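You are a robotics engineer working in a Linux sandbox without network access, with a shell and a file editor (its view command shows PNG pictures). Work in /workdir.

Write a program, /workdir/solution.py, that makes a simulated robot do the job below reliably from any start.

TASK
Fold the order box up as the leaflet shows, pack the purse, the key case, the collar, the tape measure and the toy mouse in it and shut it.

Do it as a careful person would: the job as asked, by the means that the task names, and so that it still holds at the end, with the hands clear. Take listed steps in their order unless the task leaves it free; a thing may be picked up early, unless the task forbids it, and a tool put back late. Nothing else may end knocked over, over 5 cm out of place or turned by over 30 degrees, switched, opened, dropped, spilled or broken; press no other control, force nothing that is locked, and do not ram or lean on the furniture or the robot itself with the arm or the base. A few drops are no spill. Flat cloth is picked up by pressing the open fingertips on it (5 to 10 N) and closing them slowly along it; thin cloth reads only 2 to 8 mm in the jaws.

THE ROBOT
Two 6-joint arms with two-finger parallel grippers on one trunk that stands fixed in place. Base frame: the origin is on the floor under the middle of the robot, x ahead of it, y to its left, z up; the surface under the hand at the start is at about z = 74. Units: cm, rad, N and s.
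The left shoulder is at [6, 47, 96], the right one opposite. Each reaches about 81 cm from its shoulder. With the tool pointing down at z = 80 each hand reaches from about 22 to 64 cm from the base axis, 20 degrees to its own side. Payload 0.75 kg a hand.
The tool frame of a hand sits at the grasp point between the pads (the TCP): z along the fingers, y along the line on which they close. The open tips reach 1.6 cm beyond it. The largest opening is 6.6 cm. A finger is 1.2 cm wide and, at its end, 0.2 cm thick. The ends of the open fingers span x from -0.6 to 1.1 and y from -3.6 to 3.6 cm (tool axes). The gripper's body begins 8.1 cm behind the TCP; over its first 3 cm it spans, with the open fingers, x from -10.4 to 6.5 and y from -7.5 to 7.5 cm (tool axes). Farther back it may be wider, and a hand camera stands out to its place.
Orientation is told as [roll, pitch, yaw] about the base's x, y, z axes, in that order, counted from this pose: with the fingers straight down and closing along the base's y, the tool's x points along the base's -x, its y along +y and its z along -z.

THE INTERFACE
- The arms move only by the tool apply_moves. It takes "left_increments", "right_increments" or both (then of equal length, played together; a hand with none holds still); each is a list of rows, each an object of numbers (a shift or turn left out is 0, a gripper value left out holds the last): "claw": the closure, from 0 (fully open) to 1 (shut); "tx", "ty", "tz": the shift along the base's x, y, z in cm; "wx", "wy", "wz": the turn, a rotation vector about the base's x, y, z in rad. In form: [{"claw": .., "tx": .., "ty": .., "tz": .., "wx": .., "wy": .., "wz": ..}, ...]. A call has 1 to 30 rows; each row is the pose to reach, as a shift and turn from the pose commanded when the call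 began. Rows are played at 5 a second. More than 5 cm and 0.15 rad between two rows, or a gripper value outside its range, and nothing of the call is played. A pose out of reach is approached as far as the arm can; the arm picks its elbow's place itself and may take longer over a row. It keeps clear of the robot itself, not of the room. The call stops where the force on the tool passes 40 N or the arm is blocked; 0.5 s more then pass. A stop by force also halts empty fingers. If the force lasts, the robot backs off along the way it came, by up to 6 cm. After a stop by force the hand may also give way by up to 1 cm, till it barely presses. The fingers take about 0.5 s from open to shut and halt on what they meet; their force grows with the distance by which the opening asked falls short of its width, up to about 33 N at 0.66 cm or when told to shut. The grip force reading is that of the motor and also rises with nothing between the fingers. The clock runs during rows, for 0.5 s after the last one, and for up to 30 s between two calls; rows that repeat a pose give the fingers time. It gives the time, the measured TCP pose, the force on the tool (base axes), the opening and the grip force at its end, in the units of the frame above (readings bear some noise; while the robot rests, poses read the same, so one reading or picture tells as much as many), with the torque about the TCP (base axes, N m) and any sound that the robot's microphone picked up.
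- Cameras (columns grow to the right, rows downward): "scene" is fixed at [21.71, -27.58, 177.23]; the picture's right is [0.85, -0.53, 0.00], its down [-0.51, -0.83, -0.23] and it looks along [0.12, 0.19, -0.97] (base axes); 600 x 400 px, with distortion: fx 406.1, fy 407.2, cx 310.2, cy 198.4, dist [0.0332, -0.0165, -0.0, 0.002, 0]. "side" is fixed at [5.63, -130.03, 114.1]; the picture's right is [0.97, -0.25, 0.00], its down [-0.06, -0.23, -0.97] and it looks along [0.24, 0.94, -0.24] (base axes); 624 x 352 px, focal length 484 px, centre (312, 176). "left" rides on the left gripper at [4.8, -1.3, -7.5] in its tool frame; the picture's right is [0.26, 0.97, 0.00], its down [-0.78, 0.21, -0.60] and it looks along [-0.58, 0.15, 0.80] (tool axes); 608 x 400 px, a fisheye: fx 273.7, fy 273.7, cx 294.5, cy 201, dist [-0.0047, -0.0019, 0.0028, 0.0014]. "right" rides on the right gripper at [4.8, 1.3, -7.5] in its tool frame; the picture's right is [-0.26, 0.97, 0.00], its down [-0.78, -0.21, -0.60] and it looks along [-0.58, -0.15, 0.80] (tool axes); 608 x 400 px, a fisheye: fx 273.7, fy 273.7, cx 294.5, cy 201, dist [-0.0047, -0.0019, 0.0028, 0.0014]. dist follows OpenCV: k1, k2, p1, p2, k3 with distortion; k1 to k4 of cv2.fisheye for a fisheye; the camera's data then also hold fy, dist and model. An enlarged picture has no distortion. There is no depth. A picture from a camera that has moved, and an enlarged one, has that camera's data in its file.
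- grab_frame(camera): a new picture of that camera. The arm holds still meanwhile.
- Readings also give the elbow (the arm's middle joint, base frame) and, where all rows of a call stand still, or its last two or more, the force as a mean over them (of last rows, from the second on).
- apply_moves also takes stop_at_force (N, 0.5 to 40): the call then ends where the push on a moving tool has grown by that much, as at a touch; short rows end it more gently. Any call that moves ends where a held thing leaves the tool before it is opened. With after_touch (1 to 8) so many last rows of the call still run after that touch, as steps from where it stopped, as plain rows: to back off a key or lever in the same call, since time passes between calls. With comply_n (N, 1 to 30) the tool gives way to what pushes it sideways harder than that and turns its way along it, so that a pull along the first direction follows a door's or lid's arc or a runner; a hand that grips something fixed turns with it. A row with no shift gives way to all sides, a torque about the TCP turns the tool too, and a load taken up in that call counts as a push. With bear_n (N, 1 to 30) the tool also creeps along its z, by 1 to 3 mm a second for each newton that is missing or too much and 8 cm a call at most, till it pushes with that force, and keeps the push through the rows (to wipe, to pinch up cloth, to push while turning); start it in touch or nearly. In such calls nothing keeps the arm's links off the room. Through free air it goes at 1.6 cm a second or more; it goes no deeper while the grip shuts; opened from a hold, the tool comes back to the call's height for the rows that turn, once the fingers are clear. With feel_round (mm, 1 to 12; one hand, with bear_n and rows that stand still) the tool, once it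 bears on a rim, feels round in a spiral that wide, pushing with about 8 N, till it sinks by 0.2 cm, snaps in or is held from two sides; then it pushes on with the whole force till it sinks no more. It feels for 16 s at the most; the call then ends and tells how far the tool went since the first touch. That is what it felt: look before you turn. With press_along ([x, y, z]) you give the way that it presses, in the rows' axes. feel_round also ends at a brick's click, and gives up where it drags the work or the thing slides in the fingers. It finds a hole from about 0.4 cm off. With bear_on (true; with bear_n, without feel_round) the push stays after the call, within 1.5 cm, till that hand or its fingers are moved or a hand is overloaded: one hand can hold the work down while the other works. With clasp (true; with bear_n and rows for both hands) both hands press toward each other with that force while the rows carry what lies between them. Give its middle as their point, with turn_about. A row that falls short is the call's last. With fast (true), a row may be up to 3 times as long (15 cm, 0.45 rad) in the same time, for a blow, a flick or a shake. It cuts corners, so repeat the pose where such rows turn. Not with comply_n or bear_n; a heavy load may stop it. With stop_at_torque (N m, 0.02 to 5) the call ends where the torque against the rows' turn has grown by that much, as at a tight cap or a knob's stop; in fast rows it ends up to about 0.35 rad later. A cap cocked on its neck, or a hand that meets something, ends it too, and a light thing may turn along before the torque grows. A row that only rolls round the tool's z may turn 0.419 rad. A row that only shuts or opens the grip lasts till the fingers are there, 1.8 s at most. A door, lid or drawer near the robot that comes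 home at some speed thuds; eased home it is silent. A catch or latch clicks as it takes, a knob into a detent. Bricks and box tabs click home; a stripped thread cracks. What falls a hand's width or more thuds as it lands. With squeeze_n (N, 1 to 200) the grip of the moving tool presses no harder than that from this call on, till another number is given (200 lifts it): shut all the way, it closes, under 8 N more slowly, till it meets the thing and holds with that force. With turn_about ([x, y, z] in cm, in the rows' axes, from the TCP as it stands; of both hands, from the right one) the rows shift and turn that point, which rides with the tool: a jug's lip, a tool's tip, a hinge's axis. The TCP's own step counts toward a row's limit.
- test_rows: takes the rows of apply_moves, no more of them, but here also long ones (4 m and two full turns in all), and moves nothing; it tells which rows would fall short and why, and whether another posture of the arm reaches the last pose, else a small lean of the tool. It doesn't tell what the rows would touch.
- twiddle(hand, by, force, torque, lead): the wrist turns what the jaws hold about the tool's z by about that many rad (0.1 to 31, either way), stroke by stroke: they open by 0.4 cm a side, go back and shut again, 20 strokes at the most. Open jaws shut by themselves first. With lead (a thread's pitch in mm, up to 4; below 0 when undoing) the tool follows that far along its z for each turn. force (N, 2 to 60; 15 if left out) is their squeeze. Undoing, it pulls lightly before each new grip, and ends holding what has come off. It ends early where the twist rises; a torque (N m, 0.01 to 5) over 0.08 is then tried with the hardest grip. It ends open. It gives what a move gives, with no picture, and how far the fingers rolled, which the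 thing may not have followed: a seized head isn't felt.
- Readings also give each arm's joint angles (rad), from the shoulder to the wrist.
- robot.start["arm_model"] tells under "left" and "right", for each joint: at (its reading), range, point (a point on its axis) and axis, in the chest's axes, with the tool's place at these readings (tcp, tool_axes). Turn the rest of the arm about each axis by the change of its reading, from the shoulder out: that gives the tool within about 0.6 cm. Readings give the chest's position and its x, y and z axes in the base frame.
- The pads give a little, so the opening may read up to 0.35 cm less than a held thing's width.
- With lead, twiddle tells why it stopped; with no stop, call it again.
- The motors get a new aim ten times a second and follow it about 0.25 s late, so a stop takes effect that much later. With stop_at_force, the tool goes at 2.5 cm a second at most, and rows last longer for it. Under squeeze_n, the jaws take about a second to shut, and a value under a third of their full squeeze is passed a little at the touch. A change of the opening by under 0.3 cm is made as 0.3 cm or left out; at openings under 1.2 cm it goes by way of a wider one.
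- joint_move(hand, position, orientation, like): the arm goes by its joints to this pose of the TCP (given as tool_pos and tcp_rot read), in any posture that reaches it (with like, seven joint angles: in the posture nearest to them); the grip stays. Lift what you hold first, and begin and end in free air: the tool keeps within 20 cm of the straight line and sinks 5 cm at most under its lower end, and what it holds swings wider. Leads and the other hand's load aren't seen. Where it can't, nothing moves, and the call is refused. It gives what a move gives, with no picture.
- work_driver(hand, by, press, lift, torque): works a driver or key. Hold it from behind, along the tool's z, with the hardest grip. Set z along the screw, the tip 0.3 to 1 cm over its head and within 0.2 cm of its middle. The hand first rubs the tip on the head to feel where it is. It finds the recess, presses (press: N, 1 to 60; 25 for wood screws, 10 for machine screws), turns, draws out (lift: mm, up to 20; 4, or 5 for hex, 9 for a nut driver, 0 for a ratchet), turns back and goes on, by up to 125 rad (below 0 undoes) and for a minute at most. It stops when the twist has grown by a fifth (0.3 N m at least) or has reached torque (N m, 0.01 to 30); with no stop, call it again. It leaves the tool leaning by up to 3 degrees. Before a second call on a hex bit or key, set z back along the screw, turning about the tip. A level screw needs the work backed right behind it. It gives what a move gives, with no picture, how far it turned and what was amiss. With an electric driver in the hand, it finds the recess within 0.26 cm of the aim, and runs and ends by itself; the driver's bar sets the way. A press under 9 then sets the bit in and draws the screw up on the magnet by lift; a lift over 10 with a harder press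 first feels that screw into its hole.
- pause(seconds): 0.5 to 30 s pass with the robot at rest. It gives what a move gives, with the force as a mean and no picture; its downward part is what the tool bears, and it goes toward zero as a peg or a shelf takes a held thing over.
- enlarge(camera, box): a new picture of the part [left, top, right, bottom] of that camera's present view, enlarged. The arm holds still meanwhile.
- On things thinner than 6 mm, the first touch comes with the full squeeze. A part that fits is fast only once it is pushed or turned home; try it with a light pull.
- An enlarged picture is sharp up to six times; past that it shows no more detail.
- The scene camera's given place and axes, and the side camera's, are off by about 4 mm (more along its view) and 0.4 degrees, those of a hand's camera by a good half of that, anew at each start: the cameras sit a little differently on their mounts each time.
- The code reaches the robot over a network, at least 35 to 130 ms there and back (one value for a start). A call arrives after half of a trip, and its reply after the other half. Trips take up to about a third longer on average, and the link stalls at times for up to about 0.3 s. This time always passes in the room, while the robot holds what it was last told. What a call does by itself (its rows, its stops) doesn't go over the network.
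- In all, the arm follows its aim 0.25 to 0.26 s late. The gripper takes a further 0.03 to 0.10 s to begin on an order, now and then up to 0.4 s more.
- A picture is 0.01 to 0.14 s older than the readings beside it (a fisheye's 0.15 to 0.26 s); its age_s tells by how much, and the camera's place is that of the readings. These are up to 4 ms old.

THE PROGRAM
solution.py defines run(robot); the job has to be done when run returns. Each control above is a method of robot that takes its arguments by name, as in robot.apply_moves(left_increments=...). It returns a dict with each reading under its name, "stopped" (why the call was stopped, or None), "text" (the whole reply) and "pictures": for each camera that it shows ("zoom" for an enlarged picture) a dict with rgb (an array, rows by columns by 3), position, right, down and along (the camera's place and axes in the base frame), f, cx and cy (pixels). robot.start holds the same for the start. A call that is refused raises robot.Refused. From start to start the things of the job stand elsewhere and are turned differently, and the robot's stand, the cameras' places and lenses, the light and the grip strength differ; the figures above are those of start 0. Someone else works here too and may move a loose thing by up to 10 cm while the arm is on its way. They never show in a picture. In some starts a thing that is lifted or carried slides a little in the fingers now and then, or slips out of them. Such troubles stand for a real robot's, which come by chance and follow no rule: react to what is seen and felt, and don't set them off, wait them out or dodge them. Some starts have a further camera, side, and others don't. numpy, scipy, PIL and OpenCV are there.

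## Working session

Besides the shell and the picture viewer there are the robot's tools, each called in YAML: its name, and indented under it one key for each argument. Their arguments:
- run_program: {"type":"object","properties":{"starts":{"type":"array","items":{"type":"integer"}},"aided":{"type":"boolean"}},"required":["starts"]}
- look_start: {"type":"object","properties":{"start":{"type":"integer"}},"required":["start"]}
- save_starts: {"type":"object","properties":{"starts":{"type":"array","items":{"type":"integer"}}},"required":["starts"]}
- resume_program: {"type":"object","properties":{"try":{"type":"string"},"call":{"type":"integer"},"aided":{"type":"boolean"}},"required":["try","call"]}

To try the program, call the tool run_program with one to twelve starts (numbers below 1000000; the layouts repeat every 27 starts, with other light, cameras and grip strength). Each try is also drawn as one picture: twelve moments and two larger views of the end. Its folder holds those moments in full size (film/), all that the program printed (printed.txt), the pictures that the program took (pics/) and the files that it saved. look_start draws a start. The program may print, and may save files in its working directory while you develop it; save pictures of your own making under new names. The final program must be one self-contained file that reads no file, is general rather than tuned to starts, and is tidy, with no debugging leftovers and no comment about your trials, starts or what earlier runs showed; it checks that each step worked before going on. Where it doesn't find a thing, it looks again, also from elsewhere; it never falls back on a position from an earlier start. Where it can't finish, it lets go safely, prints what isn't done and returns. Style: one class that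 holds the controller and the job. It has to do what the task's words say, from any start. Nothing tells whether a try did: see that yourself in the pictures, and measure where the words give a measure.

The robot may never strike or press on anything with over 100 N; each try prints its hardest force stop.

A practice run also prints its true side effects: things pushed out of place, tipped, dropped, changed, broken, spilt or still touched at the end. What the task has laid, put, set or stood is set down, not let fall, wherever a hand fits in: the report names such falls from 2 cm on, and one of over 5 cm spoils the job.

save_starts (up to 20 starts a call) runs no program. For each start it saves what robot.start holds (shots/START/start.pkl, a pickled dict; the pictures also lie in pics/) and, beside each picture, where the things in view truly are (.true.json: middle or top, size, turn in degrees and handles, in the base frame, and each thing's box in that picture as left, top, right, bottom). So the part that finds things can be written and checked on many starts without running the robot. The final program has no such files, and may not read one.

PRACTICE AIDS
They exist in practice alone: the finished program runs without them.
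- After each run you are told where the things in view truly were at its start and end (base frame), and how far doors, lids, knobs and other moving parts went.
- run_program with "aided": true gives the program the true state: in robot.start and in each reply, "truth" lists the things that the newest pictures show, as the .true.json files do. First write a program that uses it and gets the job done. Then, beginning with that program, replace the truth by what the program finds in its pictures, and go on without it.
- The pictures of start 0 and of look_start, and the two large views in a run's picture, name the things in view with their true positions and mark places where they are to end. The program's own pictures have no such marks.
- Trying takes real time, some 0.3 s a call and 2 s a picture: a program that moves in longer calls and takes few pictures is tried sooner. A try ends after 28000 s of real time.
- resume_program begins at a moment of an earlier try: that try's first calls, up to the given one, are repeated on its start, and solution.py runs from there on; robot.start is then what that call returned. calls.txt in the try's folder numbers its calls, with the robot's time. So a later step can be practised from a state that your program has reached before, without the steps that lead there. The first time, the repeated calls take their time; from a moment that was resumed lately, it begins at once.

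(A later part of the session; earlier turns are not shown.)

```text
truly, at the end (base frame, cm): order box middle [37.5, 5.7, 74.1], turned -179.0 degrees; purse middle [32.4, 2.4, 75.1], turned -90.0 degrees; order box inside top [37.5, 5.6, 74.2], turned -179.0 degrees; key case middle [41.8, 2.5, 75.1], turned -178.0 degrees; collar middle [32.3, 8.6, 75.0], turned 170.0 degrees; tape measure middle [41.2, 8.7, 75.0], turned 143.0 degrees; toy mouse middle [37.3, 5.7, 75.1], turned -90.0 degrees; oil bottle middle [22.3, -58.3, 77.9], turned -90.0 degrees; thumb nut middle [28.8, 49.0, 74.8], turned -90.0 degrees; brass h type middle [28.8, 40.5, 75.1], turned -90.0 degrees; brass paw type middle [28.8, 35.0, 75.1], turned -90.0 degrees; end stop middle [28.8, 58.2, 74.7], turned -90.0 degrees; dubbin tin middle [22.3, -65.5, 75.4], turned -90.0 degrees; brass e type middle [36.8, 35.0, 75.1], turned -90.0 degrees; type holder middle [42.8, 54.5, 76.0], turned -90.0 degrees; brass s type middle [44.8, 35.0, 75.1], turned -90.0 degrees
truly, parts that move: order box right side turns from 90 (shut) to 0 (open) degrees: 0 at the start, 0 to 150.8 on the way, 89.8 at the end; order box right front ear turns from 90 (shut) to 0 (open) degrees: -0 at the start, -31 to 157.5 on the way, 89.6 at the end; order box right back ear turns from 90 (shut) to 0 (open) degrees: 0 at the start, -30.9 to 153.1 on the way, 89.5 at the end; order box front wall turns from 90 (shut) to 0 (open) degrees: -0 at the start, -0.2 to 90.5 on the way, 89.5 at the end; order box wall top turns from 90 (shut) to 0 (open) degrees: -0 at the start, -0.2 to 100.7 on the way, 87.3 at the end; order box lid flap turns from 90 (shut) to 0 (open) degrees: 0 at the start, 0 to 118.4 on the way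, 85.7 at the end; order box inner wall turns from 90 (shut) to 0 (open) degrees: -0 at the start, -0.2 to 105.6 on the way, 92 at the end; order box left front ear turns from 90 (shut) to 0 (open) degrees: -0 at the start, -27.7 to 153.9 on the way, 89.6 at the end
The box is folded, packed and shut.

start 75: the program ran to its end; ended at 1252 s after 575 calls; force stops 0; side effects: none; picture: runs/092_start75/film.png
truly, at the start (base frame, cm): order box middle [43.3, -11.5, 74.1], turned 166.0 degrees; purse middle [48.7, 18.1, 74.9], turned 61.0 degrees; order box inside top [43.3, -11.7, 74.2], turned 166.0 degrees; key case middle [38.7, 12.2, 74.9], turned 180.0 degrees; collar middle [31.6, 18.6, 74.8], turned 93.0 degrees; tape measure middle [57.2, 22.8, 74.8], turned 12.0 degrees; toy mouse middle [61.9, 15.2, 74.9], turned -55.0 degrees; order box right side middle [31.8, -8.7, 74.1], turned to 0.0 degrees (shut 90.0, open 0.0); order box right back ear middle [29.2, -19.5, 74.1], turned to 0.0 degrees (shut 90.0, open 0.0); order box right front ear middle [34.5, 2.1, 74.1], turned to -0.0 degrees (shut 90.0, open 0.0); order box back wall middle [40.7, -22.4, 74.1], turned to -0.0 degrees (shut 90.0, open 0.0); brass paw type middle [33.8, 30.0, 75.1], turned -90.0 degrees; order box front wall middle [45.9, -0.7, 74.1], turned to -0.0 degrees (shut 90.0, open 0.0); brass e type middle [41.8, 30.0, 75.1], turned -90.0 degrees; order box wall top middle [46.6, 2.2, 74.1], turned to -0.0 degrees (shut 90.0, open 0.0); brass h type middle [33.8, 35.5, 75.1], turned -90.0 degrees
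truly, at the end (base frame, cm): order box middle [39.2, 5.1, 74.1], turned 180.0 degrees; purse middle [34.0, 2.0, 75.1], turned 0.0 degrees; order box inside top [39.2, 4.9, 74.2], turned 180.0 degrees; key case middle [43.5, 2.1, 75.1], turned 180.0 degrees; collar middle [34.4, 8.2, 75.0], turned 92.0 degrees; tape measure middle [43.3, 8.2, 75.0], turned -2.0 degrees; toy mouse middle [38.7, 5.7, 75.1], turned -91.0 degrees; oil bottle middle [27.3, -63.3, 77.9], turned -90.0 degrees; thumb nut middle [33.8, 44.0, 74.8], turned -90.0 degrees; end stop middle [33.8, 53.2, 74.7], turned -90.0 degrees; brass h type middle [33.8, 35.5, 75.1], turned -90.0 degrees; brass paw type middle [33.8, 30.0, 75.1], turned -90.0 degrees; dubbin tin middle [27.3, -70.5, 75.4], turned -90.0 degrees; brass e type middle [41.8, 30.0, 75.1], turned -90.0 degrees; type holder middle [47.8, 49.5, 76.0], turned -90.0 degrees; brass s type middle [49.8, 30.0, 75.1], turned -90.0 degrees
truly, parts that move: order box right side turns from 90 (shut) to 0 (open) degrees: 0 at the start, 0 to 150 on the way, 89.8 at the end; order box right back ear turns from 90 (shut) to 0 (open) degrees: 0 at the start, -27.7 to 156.4 on the way, 89.5 at the end; order box right front ear turns from 90 (shut) to 0 (open) degrees: -0 at the start, -27.7 to 156.4 on the way, 89.6 at the end; order box back wall turns from 90 (shut) to 0 (open) degrees: -0 at the start, -1.4 to 90.5 on the way, 87.9 at the end; order box front wall turns from 90 (shut) to 0 (open) degrees: -0 at the start, -0.2 to 90.5 on the way, 89.5 at the end; order box wall top turns from 90 (shut) to 0 (open) degrees: -0 at the start, -0.2 to 99.6 on the way, 87.6 at the end; order box inner wall turns from 90 (shut) to 0 (open) degrees: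 -0 at the start, -0.2 to 106.2 on the way, 91.6 at the end; order box lid flap turns from 90 (shut) to 0 (open) degrees: 0 at the start, 0 to 121 on the way, 86.1 at the end
The box is folded, packed and shut.

start 78: the program ran to its end; ended at 1306 s after 605 calls; force stops 0; side effects: none; picture: runs/092_start78/film.png
truly, at the start (base frame, cm): order box middle [36.3, -14.3, 74.1], turned 177.0 degrees; purse middle [33.1, 18.6, 74.9], turned 84.0 degrees; order box inside top [36.3, -14.4, 74.2], turned 177.0 degrees; key case middle [51.0, 19.0, 74.9], turned 154.0 degrees; collar middle [35.1, 11.1, 74.8], turned -84.0 degrees; tape measure middle [42.2, 13.0, 74.8], turned 0.0 degrees; toy mouse middle [51.5, 12.5, 74.9], turned -175.0 degrees; order box front wall middle [36.9, -3.2, 74.1], turned to -0.0 degrees (shut 90.0, open 0.0); order box wall top middle [37.0, -0.2, 74.1], turned to -0.0 degrees (shut 90.0, open 0.0); order box inner wall middle [37.1, 2.7, 74.1], turned to -0.0 degrees (shut 90.0, open 0.0); order box right front ear middle [25.1, -2.6, 74.1], turned to -0.0 degrees (shut 90.0, open 0.0); order box right side middle [24.5, -13.8, 74.1], turned to 0.0 degrees (shut 90.0, open 0.0); order box left front ear middle [48.6, -3.8, 74.1], turned to -0.0 degrees (shut 90.0, open 0.0); order box left side middle [48.1, -14.9, 74.1], turned to 0.0 degrees (shut 90.0, open 0.0); brass e type middle [36.8, 25.0, 75.1], turned -90.0 degrees; order box back wall middle [35.8, -25.5, 74.1], turned to -0.0 degrees (shut 90.0, open 0.0)
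truly, at the end (base frame, cm): order box middle [38.7, 4.3, 74.1], turned -179.0 degrees; purse middle [33.8, 1.2, 75.1], turned 90.0 degrees; order box inside top [38.7, 4.2, 74.2], turned -179.0 degrees; key case middle [43.0, 1.3, 75.1], turned -179.0 degrees; collar middle [33.7, 7.2, 75.0], turned -70.0 degrees; tape measure middle [42.9, 7.4, 75.0], turned -7.0 degrees; toy mouse middle [38.4, 4.8, 75.1], turned -92.0 degrees; end stop middle [28.8, 48.2, 74.7], turned -90.0 degrees; thumb nut middle [28.8, 39.0, 74.8], turned -90.0 degrees; oil bottle middle [22.3, -68.3, 77.9], turned -90.0 degrees; brass h type middle [28.8, 30.5, 75.1], turned -90.0 degrees; type holder middle [42.8, 44.5, 76.0], turned -90.0 degrees; brass paw type middle [28.8, 25.0, 75.1], turned -90.0 degrees; brass e type middle [36.8, 25.0, 75.1], turned -90.0 degrees; dubbin tin middle [22.3, -75.5, 75.4], turned -90.0 degrees; brass s type middle [44.8, 25.0, 75.1], turned -90.0 degrees
truly, parts that move: order box front wall turns from 90 (shut) to 0 (open) degrees: -0 at the start, -0.2 to 90.5 on the way, 89.5 at the end; order box wall top turns from 90 (shut) to 0 (open) degrees: -0 at the start, -0.1 to 100.4 on the way, 89.1 at the end; order box inner wall turns from 90 (shut) to 0 (open) degrees: -0 at the start, -0.1 to 105.1 on the way, 90.2 at the end; order box right front ear turns from 90 (shut) to 0 (open) degrees: -0 at the start, -31.8 to 155.2 on the way, 89.6 at the end; order box right side turns from 90 (shut) to 0 (open) degrees: 0 at the start, 0 to 151 on the way, 89.5 at the end; order box left front ear turns from 90 (shut) to 0 (open) degrees: -0 at the start, -29.4 to 153.3 on the way, 89.6 at the end; order box left side turns from 90 (shut) to 0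 (open) degrees: 0 at the start, 0 to 150.6 on the way, 89.6 at the end; order box back wall turns from 90 (shut) to 0 (open) degrees: -0 at the start, -2.8 to 90.5 on the way, 88.4 at the end
The box is folded, packed and shut.

start 79: the program ran to its end; ended at 1310 s after 573 calls; force stops 0; side effects: none; picture: runs/092_start79/film.png
truly, at the start (base frame, cm): order box middle [49.9, -16.8, 74.1], turned -178.0 degrees; purse middle [44.3, 18.8, 74.9], turned -19.0 degrees; order box inside top [50.0, -17.0, 74.2], turned -178.0 degrees; key case middle [63.9, 16.6, 74.9], turned 19.0 degrees; collar middle [34.3, 2.0, 74.8], turned -112.0 degrees; tape measure middle [51.3, 10.4, 74.8], turned 132.0 degrees; toy mouse middle [61.8, 9.3, 74.9], turned 161.0 degrees; order box right front ear middle [37.8, -6.1, 74.1], turned to -0.0 degrees (shut 90.0, open 0.0); order box right side middle [38.1, -17.3, 74.1], turned to 0.0 degrees (shut 90.0, open 0.0); order box front wall middle [49.5, -5.7, 74.1], turned to -0.0 degrees (shut 90.0, open 0.0); order box wall top middle [49.4, -2.7, 74.1], turned to -0.0 degrees (shut 90.0, open 0.0); order box right back ear middle [38.6, -28.4, 74.1], turned to 0.0 degrees (shut 90.0, open 0.0); order box inner wall middle [49.3, 0.2, 74.1], turned to -0.0 degrees (shut 90.0, open 0.0); order box back wall middle [50.4, -28.0, 74.1], turned to -0.0 degrees (shut 90.0, open 0.0); end stop middle [38.8, 48.2, 74.7], turned -90.0 degrees; order box left front ear middle [61.3, -5.3, 74.1], turned to -0.0 degrees (shut 90.0, open 0.0)
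truly, at the end (base frame, cm): order box middle [38.6, 4.7, 74.1], turned -179.0 degrees; purse middle [33.5, 1.8, 75.1], turned 0.0 degrees; order box inside top [38.6, 4.6, 74.2], turned -179.0 degrees; key case middle [42.1, 1.5, 75.1], turned 0.0 degrees; collar middle [34.1, 7.5, 75.0], turned -101.0 degrees; tape measure middle [42.2, 8.0, 75.0], turned 123.0 degrees; toy mouse middle [38.2, 4.6, 75.1], turned 90.0 degrees; oil bottle middle [32.3, -68.3, 77.9], turned -90.0 degrees; end stop middle [38.8, 48.2, 74.7], turned -90.0 degrees; thumb nut middle [38.8, 39.0, 74.8], turned -90.0 degrees; brass h type middle [38.8, 30.5, 75.1], turned -90.0 degrees; dubbin tin middle [32.3, -75.5, 75.4], turned -90.0 degrees; brass paw type middle [38.8, 25.0, 75.1], turned -90.0 degrees; type holder middle [52.8, 44.5, 76.0], turned -90.0 degrees; brass e type middle [46.8, 25.0, 75.1], turned -90.0 degrees; order box wall top middle [38.5, 13.0, 79.5], turned to 87.3 degrees (shut 90.0, open 0.0)
truly, parts that move: order box right front ear turns from 90 (shut) to 0 (open) degrees: -0 at the start, -27.7 to 155.2 on the way, 89.6 at the end; order box right side turns from 90 (shut) to 0 (open) degrees: 0 at the start, 0 to 149.6 on the way, 89.8 at the end; order box front wall turns from 90 (shut) to 0 (open) degrees: -0 at the start, -0.2 to 90.5 on the way, 89.5 at the end; order box wall top turns from 90 (shut) to 0 (open) degrees: -0 at the start, -0.1 to 100.2 on the way, 87.3 at the end; order box right back ear turns from 90 (shut) to 0 (open) degrees: 0 at the start, -27.7 to 156.5 on the way, 89.5 at the end; order box inner wall turns from 90 (shut) to 0 (open) degrees: -0 at the start, -0 to 104.8 on the way, 91.9 at the end; order box back wall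 turns from 90 (shut) to 0 (open) degrees: -0 at the start, -0.2 to 90.5 on the way, 87.9 at the end; order box left front ear turns from 90 (shut) to 0 (open) degrees: -0 at the start, -30.9 to 154.4 on the way, 89.6 at the end
The box is folded, packed and shut.

start 56: the program ran to its end; ended at 1406 s after 641 calls; force stops 0; side effects: none; picture: runs/092_start56/film.png
truly, at the start (base frame, cm): order box middle [31.0, -14.0, 74.1], turned 178.0 degrees; purse middle [32.9, 9.6, 74.9], turned 117.0 degrees; order box inside top [31.0, -14.1, 74.2], turned 178.0 degrees; key case middle [53.1, 6.6, 74.9], turned -153.0 degrees; collar middle [33.8, 1.6, 75.0], turned -94.0 degrees; tape measure middle [57.3, -8.4, 74.8], turned -54.0 degrees; toy mouse middle [24.0, 9.2, 74.9], turned -5.0 degrees; brass paw type middle [28.8, 15.0, 75.1], turned -90.0 degrees; brass e type middle [36.8, 15.0, 75.1], turned -90.0 degrees; brass h type middle [28.8, 20.5, 75.1], turned -90.0 degrees; brass s type middle [44.8, 15.0, 75.1], turned -90.0 degrees; order box inner wall middle [31.6, 3.0, 74.1], turned to 0.0 degrees (shut 90.0, open 0.0); order box left side middle [42.8, -14.4, 74.1], turned to 0.0 degrees (shut 90.0, open 0.0); order box wall top middle [31.5, 0.1, 74.1], turned to 0.0 degrees (shut 90.0, open 0.0); order box front wall middle [31.4, -2.8, 74.1], turned to -0.0 degrees (shut 90.0, open 0.0); order box back wall middle [30.6, -25.1, 74.1], turned to -0.0 degrees (shut 90.0, open 0.0)
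truly, at the end (base frame, cm): order box middle [38.5, 5.4, 74.1], turned -179.0 degrees; purse middle [33.5, 2.1, 75.1], turned 91.0 degrees; order box inside top [38.5, 5.3, 74.2], turned -179.0 degrees; key case middle [43.0, 2.5, 75.1], turned -180.0 degrees; collar middle [33.9, 8.2, 75.0], turned -83.0 degrees; tape measure middle [42.0, 8.4, 75.0], turned -121.0 degrees; toy mouse middle [38.1, 5.8, 75.1], turned -89.0 degrees; end stop middle [28.8, 38.2, 74.7], turned -90.0 degrees; thumb nut middle [28.8, 29.0, 74.8], turned -90.0 degrees; type holder middle [42.8, 34.5, 76.0], turned -90.0 degrees; oil bottle middle [22.3, -78.3, 77.9], turned -90.0 degrees; brass h type middle [28.8, 20.5, 75.1], turned -90.0 degrees; brass paw type middle [28.8, 15.1, 75.1], turned -88.0 degrees; order box wall top middle [38.4, 13.7, 79.5], turned to 87.4 degrees (shut 90.0, open 0.0); order box right front ear middle [32.2, 13.6, 76.8], turned to 89.6 degrees (shut 90.0, open 0.0); brass e type middle [36.8, 15.0, 75.1], turned -90.0 degrees
truly, parts that move: order box inner wall turns from 90 (shut) to 0 (open) degrees: 0 at the start, -0.2 to 108.2 on the way, 91.8 at the end; order box left side turns from 90 (shut) to 0 (open) degrees: 0 at the start, 0 to 151.5 on the way, 89.9 at the end; order box wall top turns from 90 (shut) to 0 (open) degrees: 0 at the start, -0.2 to 101.2 on the way, 87.4 at the end; order box front wall turns from 90 (shut) to 0 (open) degrees: -0 at the start, -0.2 to 90.5 on the way, 89.5 at the end; order box back wall turns from 90 (shut) to 0 (open) degrees: -0 at the start, -0.2 to 90.5 on the way, 87.9 at the end; order box lid flap turns from 90 (shut) to 0 (open) degrees: 0 at the start, 0 to 123.1 on the way, 85.7 at the end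; order box lid turns from 90 (shut) to 0 (open) degrees: -0 at the start, -5 to 94.3 on the way, 94.3 at the end; order box right lid wing turns from 90 (shut) to 0 (open) degrees: 0 at the start, 0 to 159.5 on the way, 93.6 at the end
Trying again, as the tape measure is not in the fingers.
The box is folded, packed and shut.

start 58: the program ran to its end; ended at 1193 s after 533 calls; force stops 0; side effects: none; picture: runs/092_start58/film.png
truly, at the start (base frame, cm): order box middle [42.6, -7.2, 74.1], turned 177.0 degrees; purse middle [69.6, 16.9, 74.9], turned -94.0 degrees; order box inside top [42.6, -7.3, 74.2], turned 177.0 degrees; key case middle [57.1, 29.5, 74.9], turned 137.0 degrees; collar middle [30.9, 17.4, 74.8], turned 144.0 degrees; tape measure middle [48.4, 18.5, 74.8], turned -140.0 degrees; toy mouse middle [58.8, 14.4, 74.9], turned -17.0 degrees; brass paw type middle [33.8, 30.0, 75.1], turned -90.0 degrees; brass e type middle [41.8, 30.0, 75.1], turned -90.0 degrees; brass h type middle [33.8, 35.5, 75.1], turned -90.0 degrees; brass s type middle [49.8, 30.0, 75.1], turned -90.0 degrees; order box inner wall middle [43.5, 9.8, 74.1], turned to -0.0 degrees (shut 90.0, open 0.0); thumb nut middle [33.8, 44.0, 74.8], turned -90.0 degrees; order box wall top middle [43.3, 6.9, 74.1], turned to -0.0 degrees (shut 90.0, open 0.0); order box right front ear middle [31.4, 4.5, 74.1], turned to -0.0 degrees (shut 90.0, open 0.0); order box front wall middle [43.2, 4.0, 74.1], turned to -0.0 degrees (shut 90.0, open 0.0)
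truly, at the end (base frame, cm): order box middle [38.7, 5.1, 74.1], turned -179.0 degrees; purse middle [33.8, 1.4, 75.1], turned -93.0 degrees; order box inside top [38.7, 4.9, 74.2], turned -179.0 degrees; key case middle [43.1, 1.8, 75.1], turned -179.0 degrees; collar middle [34.4, 7.8, 75.0], turned 154.0 degrees; tape measure middle [42.3, 8.1, 75.0], turned -169.0 degrees; toy mouse middle [38.4, 5.5, 75.1], turned -90.0 degrees; oil bottle middle [27.3, -63.3, 77.9], turned -90.0 degrees; thumb nut middle [33.8, 44.0, 74.8], turned -90.0 degrees; end stop middle [33.8, 53.2, 74.7], turned -90.0 degrees; brass h type middle [33.8, 35.5, 75.1], turned -90.0 degrees; brass paw type middle [33.8, 30.0, 75.1], turned -90.0 degrees; dubbin tin middle [27.3, -70.5, 75.4], turned -90.0 degrees; type holder middle [47.8, 49.5, 76.0], turned -90.0 degrees; brass e type middle [41.8, 30.0, 75.1], turned -90.0 degrees; brass s type middle [49.8, 30.0, 75.1], turned -90.0 degrees
truly, parts that move: order box inner wall turns from 90 (shut) to 0 (open) degrees: -0 at the start, -0.4 to 105.7 on the way, 91.9 at the end; order box wall top turns from 90 (shut) to 0 (open) degrees: -0 at the start, -0.2 to 99.9 on the way, 87.3 at the end; order box right front ear turns from 90 (shut) to 0 (open) degrees: -0 at the start, -30.1 to 153.8 on the way, 89.6 at the end; order box front wall turns from 90 (shut) to 0 (open) degrees: -0 at the start, -0.2 to 90.5 on the way, 89.5 at the end; order box right side turns from 90 (shut) to 0 (open) degrees: 0 at the start, 0 to 150.7 on the way, 89.8 at the end; order box lid flap turns from 90 (shut) to 0 (open) degrees: 0 at the start, 0 to 123.3 on the way, 86.2 at the end; order box left front ear turns from 90 (shut) to 0 (open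) degrees: -0 at the start, -27.7 to 153.1 on the way, 89.6 at the end; order box left side turns from 90 (shut) to 0 (open) degrees: 0 at the start, 0 to 150.2 on the way, 89.8 at the end
The box is folded, packed and shut.

start 73: the program ran to its end; ended at 1293 s after 593 calls; force stops 0; side effects: none; picture: runs/092_start73/film.png
truly, at the start (base frame, cm): order box middle [40.3, -15.5, 74.1], turned -176.0 degrees; purse middle [61.7, 9.2, 74.9], turned 176.0 degrees; order box inside top [40.3, -15.6, 74.2], turned -176.0 degrees; key case middle [37.3, 10.4, 74.9], turned -8.0 degrees; collar middle [24.5, 4.7, 74.8], turned -133.0 degrees; tape measure middle [51.9, 10.2, 74.8], turned 99.0 degrees; toy mouse middle [60.1, -6.5, 74.9], turned -5.0 degrees; order box right side middle [28.5, -16.3, 74.1], turned to 0.0 degrees (shut 90.0, open 0.0); order box right front ear middle [27.8, -5.2, 74.1], turned to -0.0 degrees (shut 90.0, open 0.0); brass paw type middle [33.8, 20.0, 75.1], turned -90.0 degrees; order box front wall middle [39.6, -4.4, 74.1], turned to -0.0 degrees (shut 90.0, open 0.0); order box wall top middle [39.4, -1.4, 74.1], turned to -0.0 degrees (shut 90.0, open 0.0); brass e type middle [41.8, 20.0, 75.1], turned -90.0 degrees; order box inner wall middle [39.2, 1.4, 74.1], turned to -0.0 degrees (shut 90.0, open 0.0); order box right back ear middle [29.3, -27.4, 74.1], turned to 0.0 degrees (shut 90.0, open 0.0); brass h type middle [33.8, 25.5, 75.1], turned -90.0 degrees
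truly, at the end (base frame, cm): order box middle [38.8, 5.1, 74.1], turned 179.0 degrees; purse middle [33.0, 2.0, 75.1], turned 178.0 degrees; order box inside top [38.8, 4.9, 74.2], turned 179.0 degrees; key case middle [43.0, 1.7, 75.1], turned -1.0 degrees; collar middle [33.8, 8.2, 75.0], turned -73.0 degrees; tape measure middle [42.6, 8.2, 75.0], turned 144.0 degrees; toy mouse middle [38.3, 5.5, 75.1], turned -96.0 degrees; end stop middle [33.8, 43.2, 74.7], turned -90.0 degrees; thumb nut middle [33.8, 34.0, 74.8], turned -90.0 degrees; oil bottle middle [27.3, -73.3, 77.9], turned -90.0 degrees; brass h type middle [33.8, 25.5, 75.1], turned -90.0 degrees; type holder middle [47.8, 39.5, 76.0], turned -90.0 degrees; brass paw type middle [33.8, 20.0, 75.1], turned -90.0 degrees; dubbin tin middle [27.3, -80.5, 75.4], turned -90.0 degrees; brass e type middle [41.8, 20.0, 75.1], turned -90.0 degrees; order box wall top middle [38.9, 13.3, 79.5], turned to 87.3 degrees (shut 90.0, open 0.0)
truly, parts that move: order box right side turns from 90 (shut) to 0 (open) degrees: 0 at the start, 0 to 148.2 on the way, 89.6 at the end; order box right front ear turns from 90 (shut) to 0 (open) degrees: -0 at the start, -25.4 to 154.9 on the way, 89.6 at the end; order box front wall turns from 90 (shut) to 0 (open) degrees: -0 at the start, -0.2 to 90.5 on the way, 89.5 at the end; order box wall top turns from 90 (shut) to 0 (open) degrees: -0 at the start, -0.1 to 99.5 on the way, 87.3 at the end; order box inner wall turns from 90 (shut) to 0 (open) degrees: -0 at the start, -0.1 to 104.9 on the way, 91.9 at the end; order box right back ear turns from 90 (shut) to 0 (open) degrees: 0 at the start, -25.3 to 155.8 on the way, 89.5 at the end; order box right lid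 wing turns from 90 (shut) to 0 (open) degrees: 0 at the start, 0 to 158.6 on the way, 92.5 at the end; order box lid flap turns from 90 (shut) to 0 (open) degrees: 0 at the start, 0 to 122.6 on the way, 85.9 at the end
The box is folded, packed and shut.

start 67: the program ran to its end; ended at 1258 s after 570 calls; force stops 0; side effects: none; picture: runs/092_start67/film.png
truly, at the start (base frame, cm): order box middle [38.3, -12.3, 74.1], turned 157.0 degrees; purse middle [37.7, 14.9, 74.9], turned -87.0 degrees; order box inside top [38.3, -12.4, 74.2], turned 157.0 degrees; key case middle [49.5, 13.9, 74.9], turned -176.0 degrees; collar middle [24.1, 7.5, 74.8], turned -119.0 degrees; tape measure middle [24.8, 15.4, 74.8], turned -122.0 degrees; toy mouse middle [64.1, 8.5, 74.9], turned -90.0 degrees; brass s type middle [44.8, 25.0, 75.1], turned -90.0 degrees; brass e type middle [36.8, 25.0, 75.1], turned -90.0 degrees; order box right side middle [27.4, -7.7, 74.1], turned to 0.0 degrees (shut 90.0, open 0.0); order box back wall middle [34.0, -22.6, 74.1], turned to -0.0 degrees (shut 90.0, open 0.0); order box right back ear middle [23.2, -18.0, 74.1], turned to 0.0 degrees (shut 90.0, open 0.0); brass paw type middle [28.8, 25.0, 75.1], turned -90.0 degrees; order box front wall middle [42.7, -2.0, 74.1], turned to -0.0 degrees (shut 90.0, open 0.0); brass h type middle [28.8, 30.5, 75.1], turned -90.0 degrees; order box right front ear middle [31.8, 2.5, 74.1], turned to -0.0 degrees (shut 90.0, open 0.0)
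truly, at the end (base frame, cm): order box middle [39.1, 4.8, 74.1], turned -178.0 degrees; purse middle [34.9, 1.5, 75.1], turned -178.0 degrees; order box inside top [39.1, 4.7, 74.2], turned -178.0 degrees; key case middle [43.4, 1.5, 75.1], turned -179.0 degrees; collar middle [34.2, 7.5, 75.0], turned -27.0 degrees; tape measure middle [43.1, 7.8, 75.0], turned -95.0 degrees; toy mouse middle [39.0, 5.0, 75.1], turned -102.0 degrees; end stop middle [28.8, 48.2, 74.7], turned -90.0 degrees; thumb nut middle [28.8, 39.0, 74.8], turned -90.0 degrees; oil bottle middle [22.3, -68.3, 77.9], turned -90.0 degrees; brass h type middle [28.8, 30.5, 75.1], turned -90.0 degrees; type holder middle [42.8, 44.5, 76.0], turned -90.0 degrees; brass paw type middle [28.8, 25.0, 75.1], turned -90.0 degrees; brass e type middle [36.8, 25.0, 75.1], turned -90.0 degrees; dubbin tin middle [22.3, -75.5, 75.4], turned -90.0 degrees; brass s type middle [44.8, 25.0, 75.1], turned -90.0 degrees
truly, parts that move: order box right side turns from 90 (shut) to 0 (open) degrees: 0 at the start, 0 to 151.8 on the way, 89.8 at the end; order box back wall turns from 90 (shut) to 0 (open) degrees: -0 at the start, -0.2 to 90.5 on the way, 87.9 at the end; order box right back ear turns from 90 (shut) to 0 (open) degrees: 0 at the start, -36 to 153.2 on the way, 89.5 at the end; order box front wall turns from 90 (shut) to 0 (open) degrees: -0 at the start, -0.2 to 90.5 on the way, 89.5 at the end; order box right front ear turns from 90 (shut) to 0 (open) degrees: -0 at the start, -36 to 155.5 on the way, 89.6 at the end; order box lid flap turns from 90 (shut) to 0 (open) degrees: 0 at the start, 0 to 121.2 on the way, 86.1 at the end; order box lid turns from 90 (shut) to 0 (open) degrees: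 0 at the start, -3.5 to 93.8 on the way, 93.8 at the end; order box left lid wing turns from 90 (shut) to 0 (open) degrees: 0 at the start, 0 to 166.4 on the way, 96.9 at the end
The box is folded, packed and shut.

start 70: the program ran to its end; ended at 176 s after 95 calls; force stops 0; side effects: none; picture: runs/092_start70/film.png
truly, at the start (base frame, cm): order box middle [35.0, 6.0, 74.1], turned 176.0 degrees; purse middle [32.0, 28.5, 75.1], turned -114.0 degrees; order box inside top [34.9, 5.9, 74.2], turned 176.0 degrees; key case middle [53.2, 26.3, 74.9], turned -47.0 degrees; collar middle [23.5, 28.0, 74.8], turned -140.0 degrees; tape measure middle [46.1, 23.9, 75.0], turned 107.0 degrees; toy mouse middle [65.9, 20.5, 74.9], turned -165.0 degrees; order box right side middle [23.2, 6.8, 74.1], turned to -0.0 degrees (shut 90.0, open 0.0); order box right back ear middle [22.4, -4.2, 74.1], turned to 0.0 degrees (shut 90.0, open 0.0); order box back wall middle [34.1, -5.2, 74.1], turned to -0.0 degrees (shut 90.0, open 0.0); brass e type middle [36.8, 35.0, 75.1], turned -90.0 degrees; brass h type middle [28.8, 40.5, 75.1], turned -90.0 degrees; brass paw type middle [28.8, 35.0, 75.1], turned -90.0 degrees; thumb nut middle [28.8, 49.0, 74.8], turned -90.0 degrees; brass s type middle [44.8, 35.0, 75.1], turned -90.0 degrees; order box right front ear middle [24.0, 18.0, 74.1], turned to -0.0 degrees (shut 90.0, open 0.0)
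truly, at the end (base frame, cm): order box middle [35.2, 3.4, 74.1], turned 177.0 degrees; purse middle [31.9, 28.4, 74.9], turned -116.0 degrees; order box inside top [35.1, 3.3, 74.2], turned 177.0 degrees; key case middle [53.2, 26.3, 74.9], turned -47.0 degrees; collar middle [23.5, 28.0, 74.8], turned -140.0 degrees; tape measure middle [53.7, 18.6, 74.8], turned 114.0 degrees; toy mouse middle [65.9, 20.5, 74.9], turned -165.0 degrees; order box inner wall middle [36.0, 20.4, 74.1], turned to 0.1 degrees (shut 90.0, open 0.0); order box wall top middle [35.9, 17.5, 74.1], turned to -0.1 degrees (shut 90.0, open 0.0); order box front wall middle [35.7, 14.5, 74.1], turned to -0.0 degrees (shut 90.0, open 0.0); order box lid middle [34.0, -18.6, 74.1], turned to 0.0 degrees (shut 90.0, open 0.0); order box right front ear middle [24.0, 15.1, 74.1], turned to 0.1 degrees (shut 90.0, open 0.0); brass e type middle [36.8, 35.0, 75.1], turned -90.0 degrees; brass paw type middle [28.8, 35.0, 75.1], turned -90.0 degrees; order box back wall middle [34.6, -7.8, 74.1], turned to -0.0 degrees (shut 90.0, open 0.0); order box right lid wing middle [23.2, -18.4, 74.1], turned to 0.1 degrees (shut 90.0, open 0.0)
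truly, parts that move: order box right side turns from 90 (shut) to 0 (open) degrees: -0 at the start, -0 to -0 on the way, 0 at the end; order box right back ear turns from 90 (shut) to 0 (open) degrees: 0 at the start, 0 to 0 on the way, 0 at the end; order box back wall turns from 90 (shut) to 0 (open) degrees: -0 at the start, -0 to -0 on the way, -0 at the end; order box right front ear turns from 90 (shut) to 0 (open) degrees: -0 at the start, -0 to 0.1 on the way, 0.1 at the end; order box wall top turns from 90 (shut) to 0 (open) degrees: -0 at the start, -0.1 to -0 on the way, -0.1 at the end; order box front wall turns from 90 (shut) to 0 (open) degrees: -0 at the start, -0.1 to -0 on the way, -0 at the end; order box inner wall turns from 90 (shut) to 0 (open) degrees: -0 at the start, -0 to 0.1 on the way, 0.1 at the end; order box left front ear turns from 90 (shut) to 0 (open) degrees: -0 at the start, -0 to -0 on the way, 0 at the end
Trying again, as a move was stopped: short by 1.1 cm and 0.052 rad.
Stopped, as the left hand does not reach [33.  21.8 77.2]. Still to do: start the creases, raise the sides, turn the ears in, lock the front wall, fold the wings and the flap, raise the back, pack the goods, shut the lid.
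```

```bash
cd /workdir; ls; wc -l solution.py src/*.py; ls runs | tail -20
```

```text
__pycache__
dev
k.pkl
pics
runs
shots
solution.py
src
start0
  1500 solution.py
   204 src/00_head.py
   268 src/10_arms.py
   317 src/20_sight.py
   234 src/25_goods.py
   337 src/30_fold.py
   179 src/40_job.py
     3 src/90_tail.py
  3042 total
091_start35
091_start36
091_start40
091_start43
091_start46
091_start47
091_start52
091_start53
092_start54
092_start56
092_start57
092_start58
092_start65
092_start67
092_start69
092_start70
092_start73
092_start75
092_start78
092_start79
```

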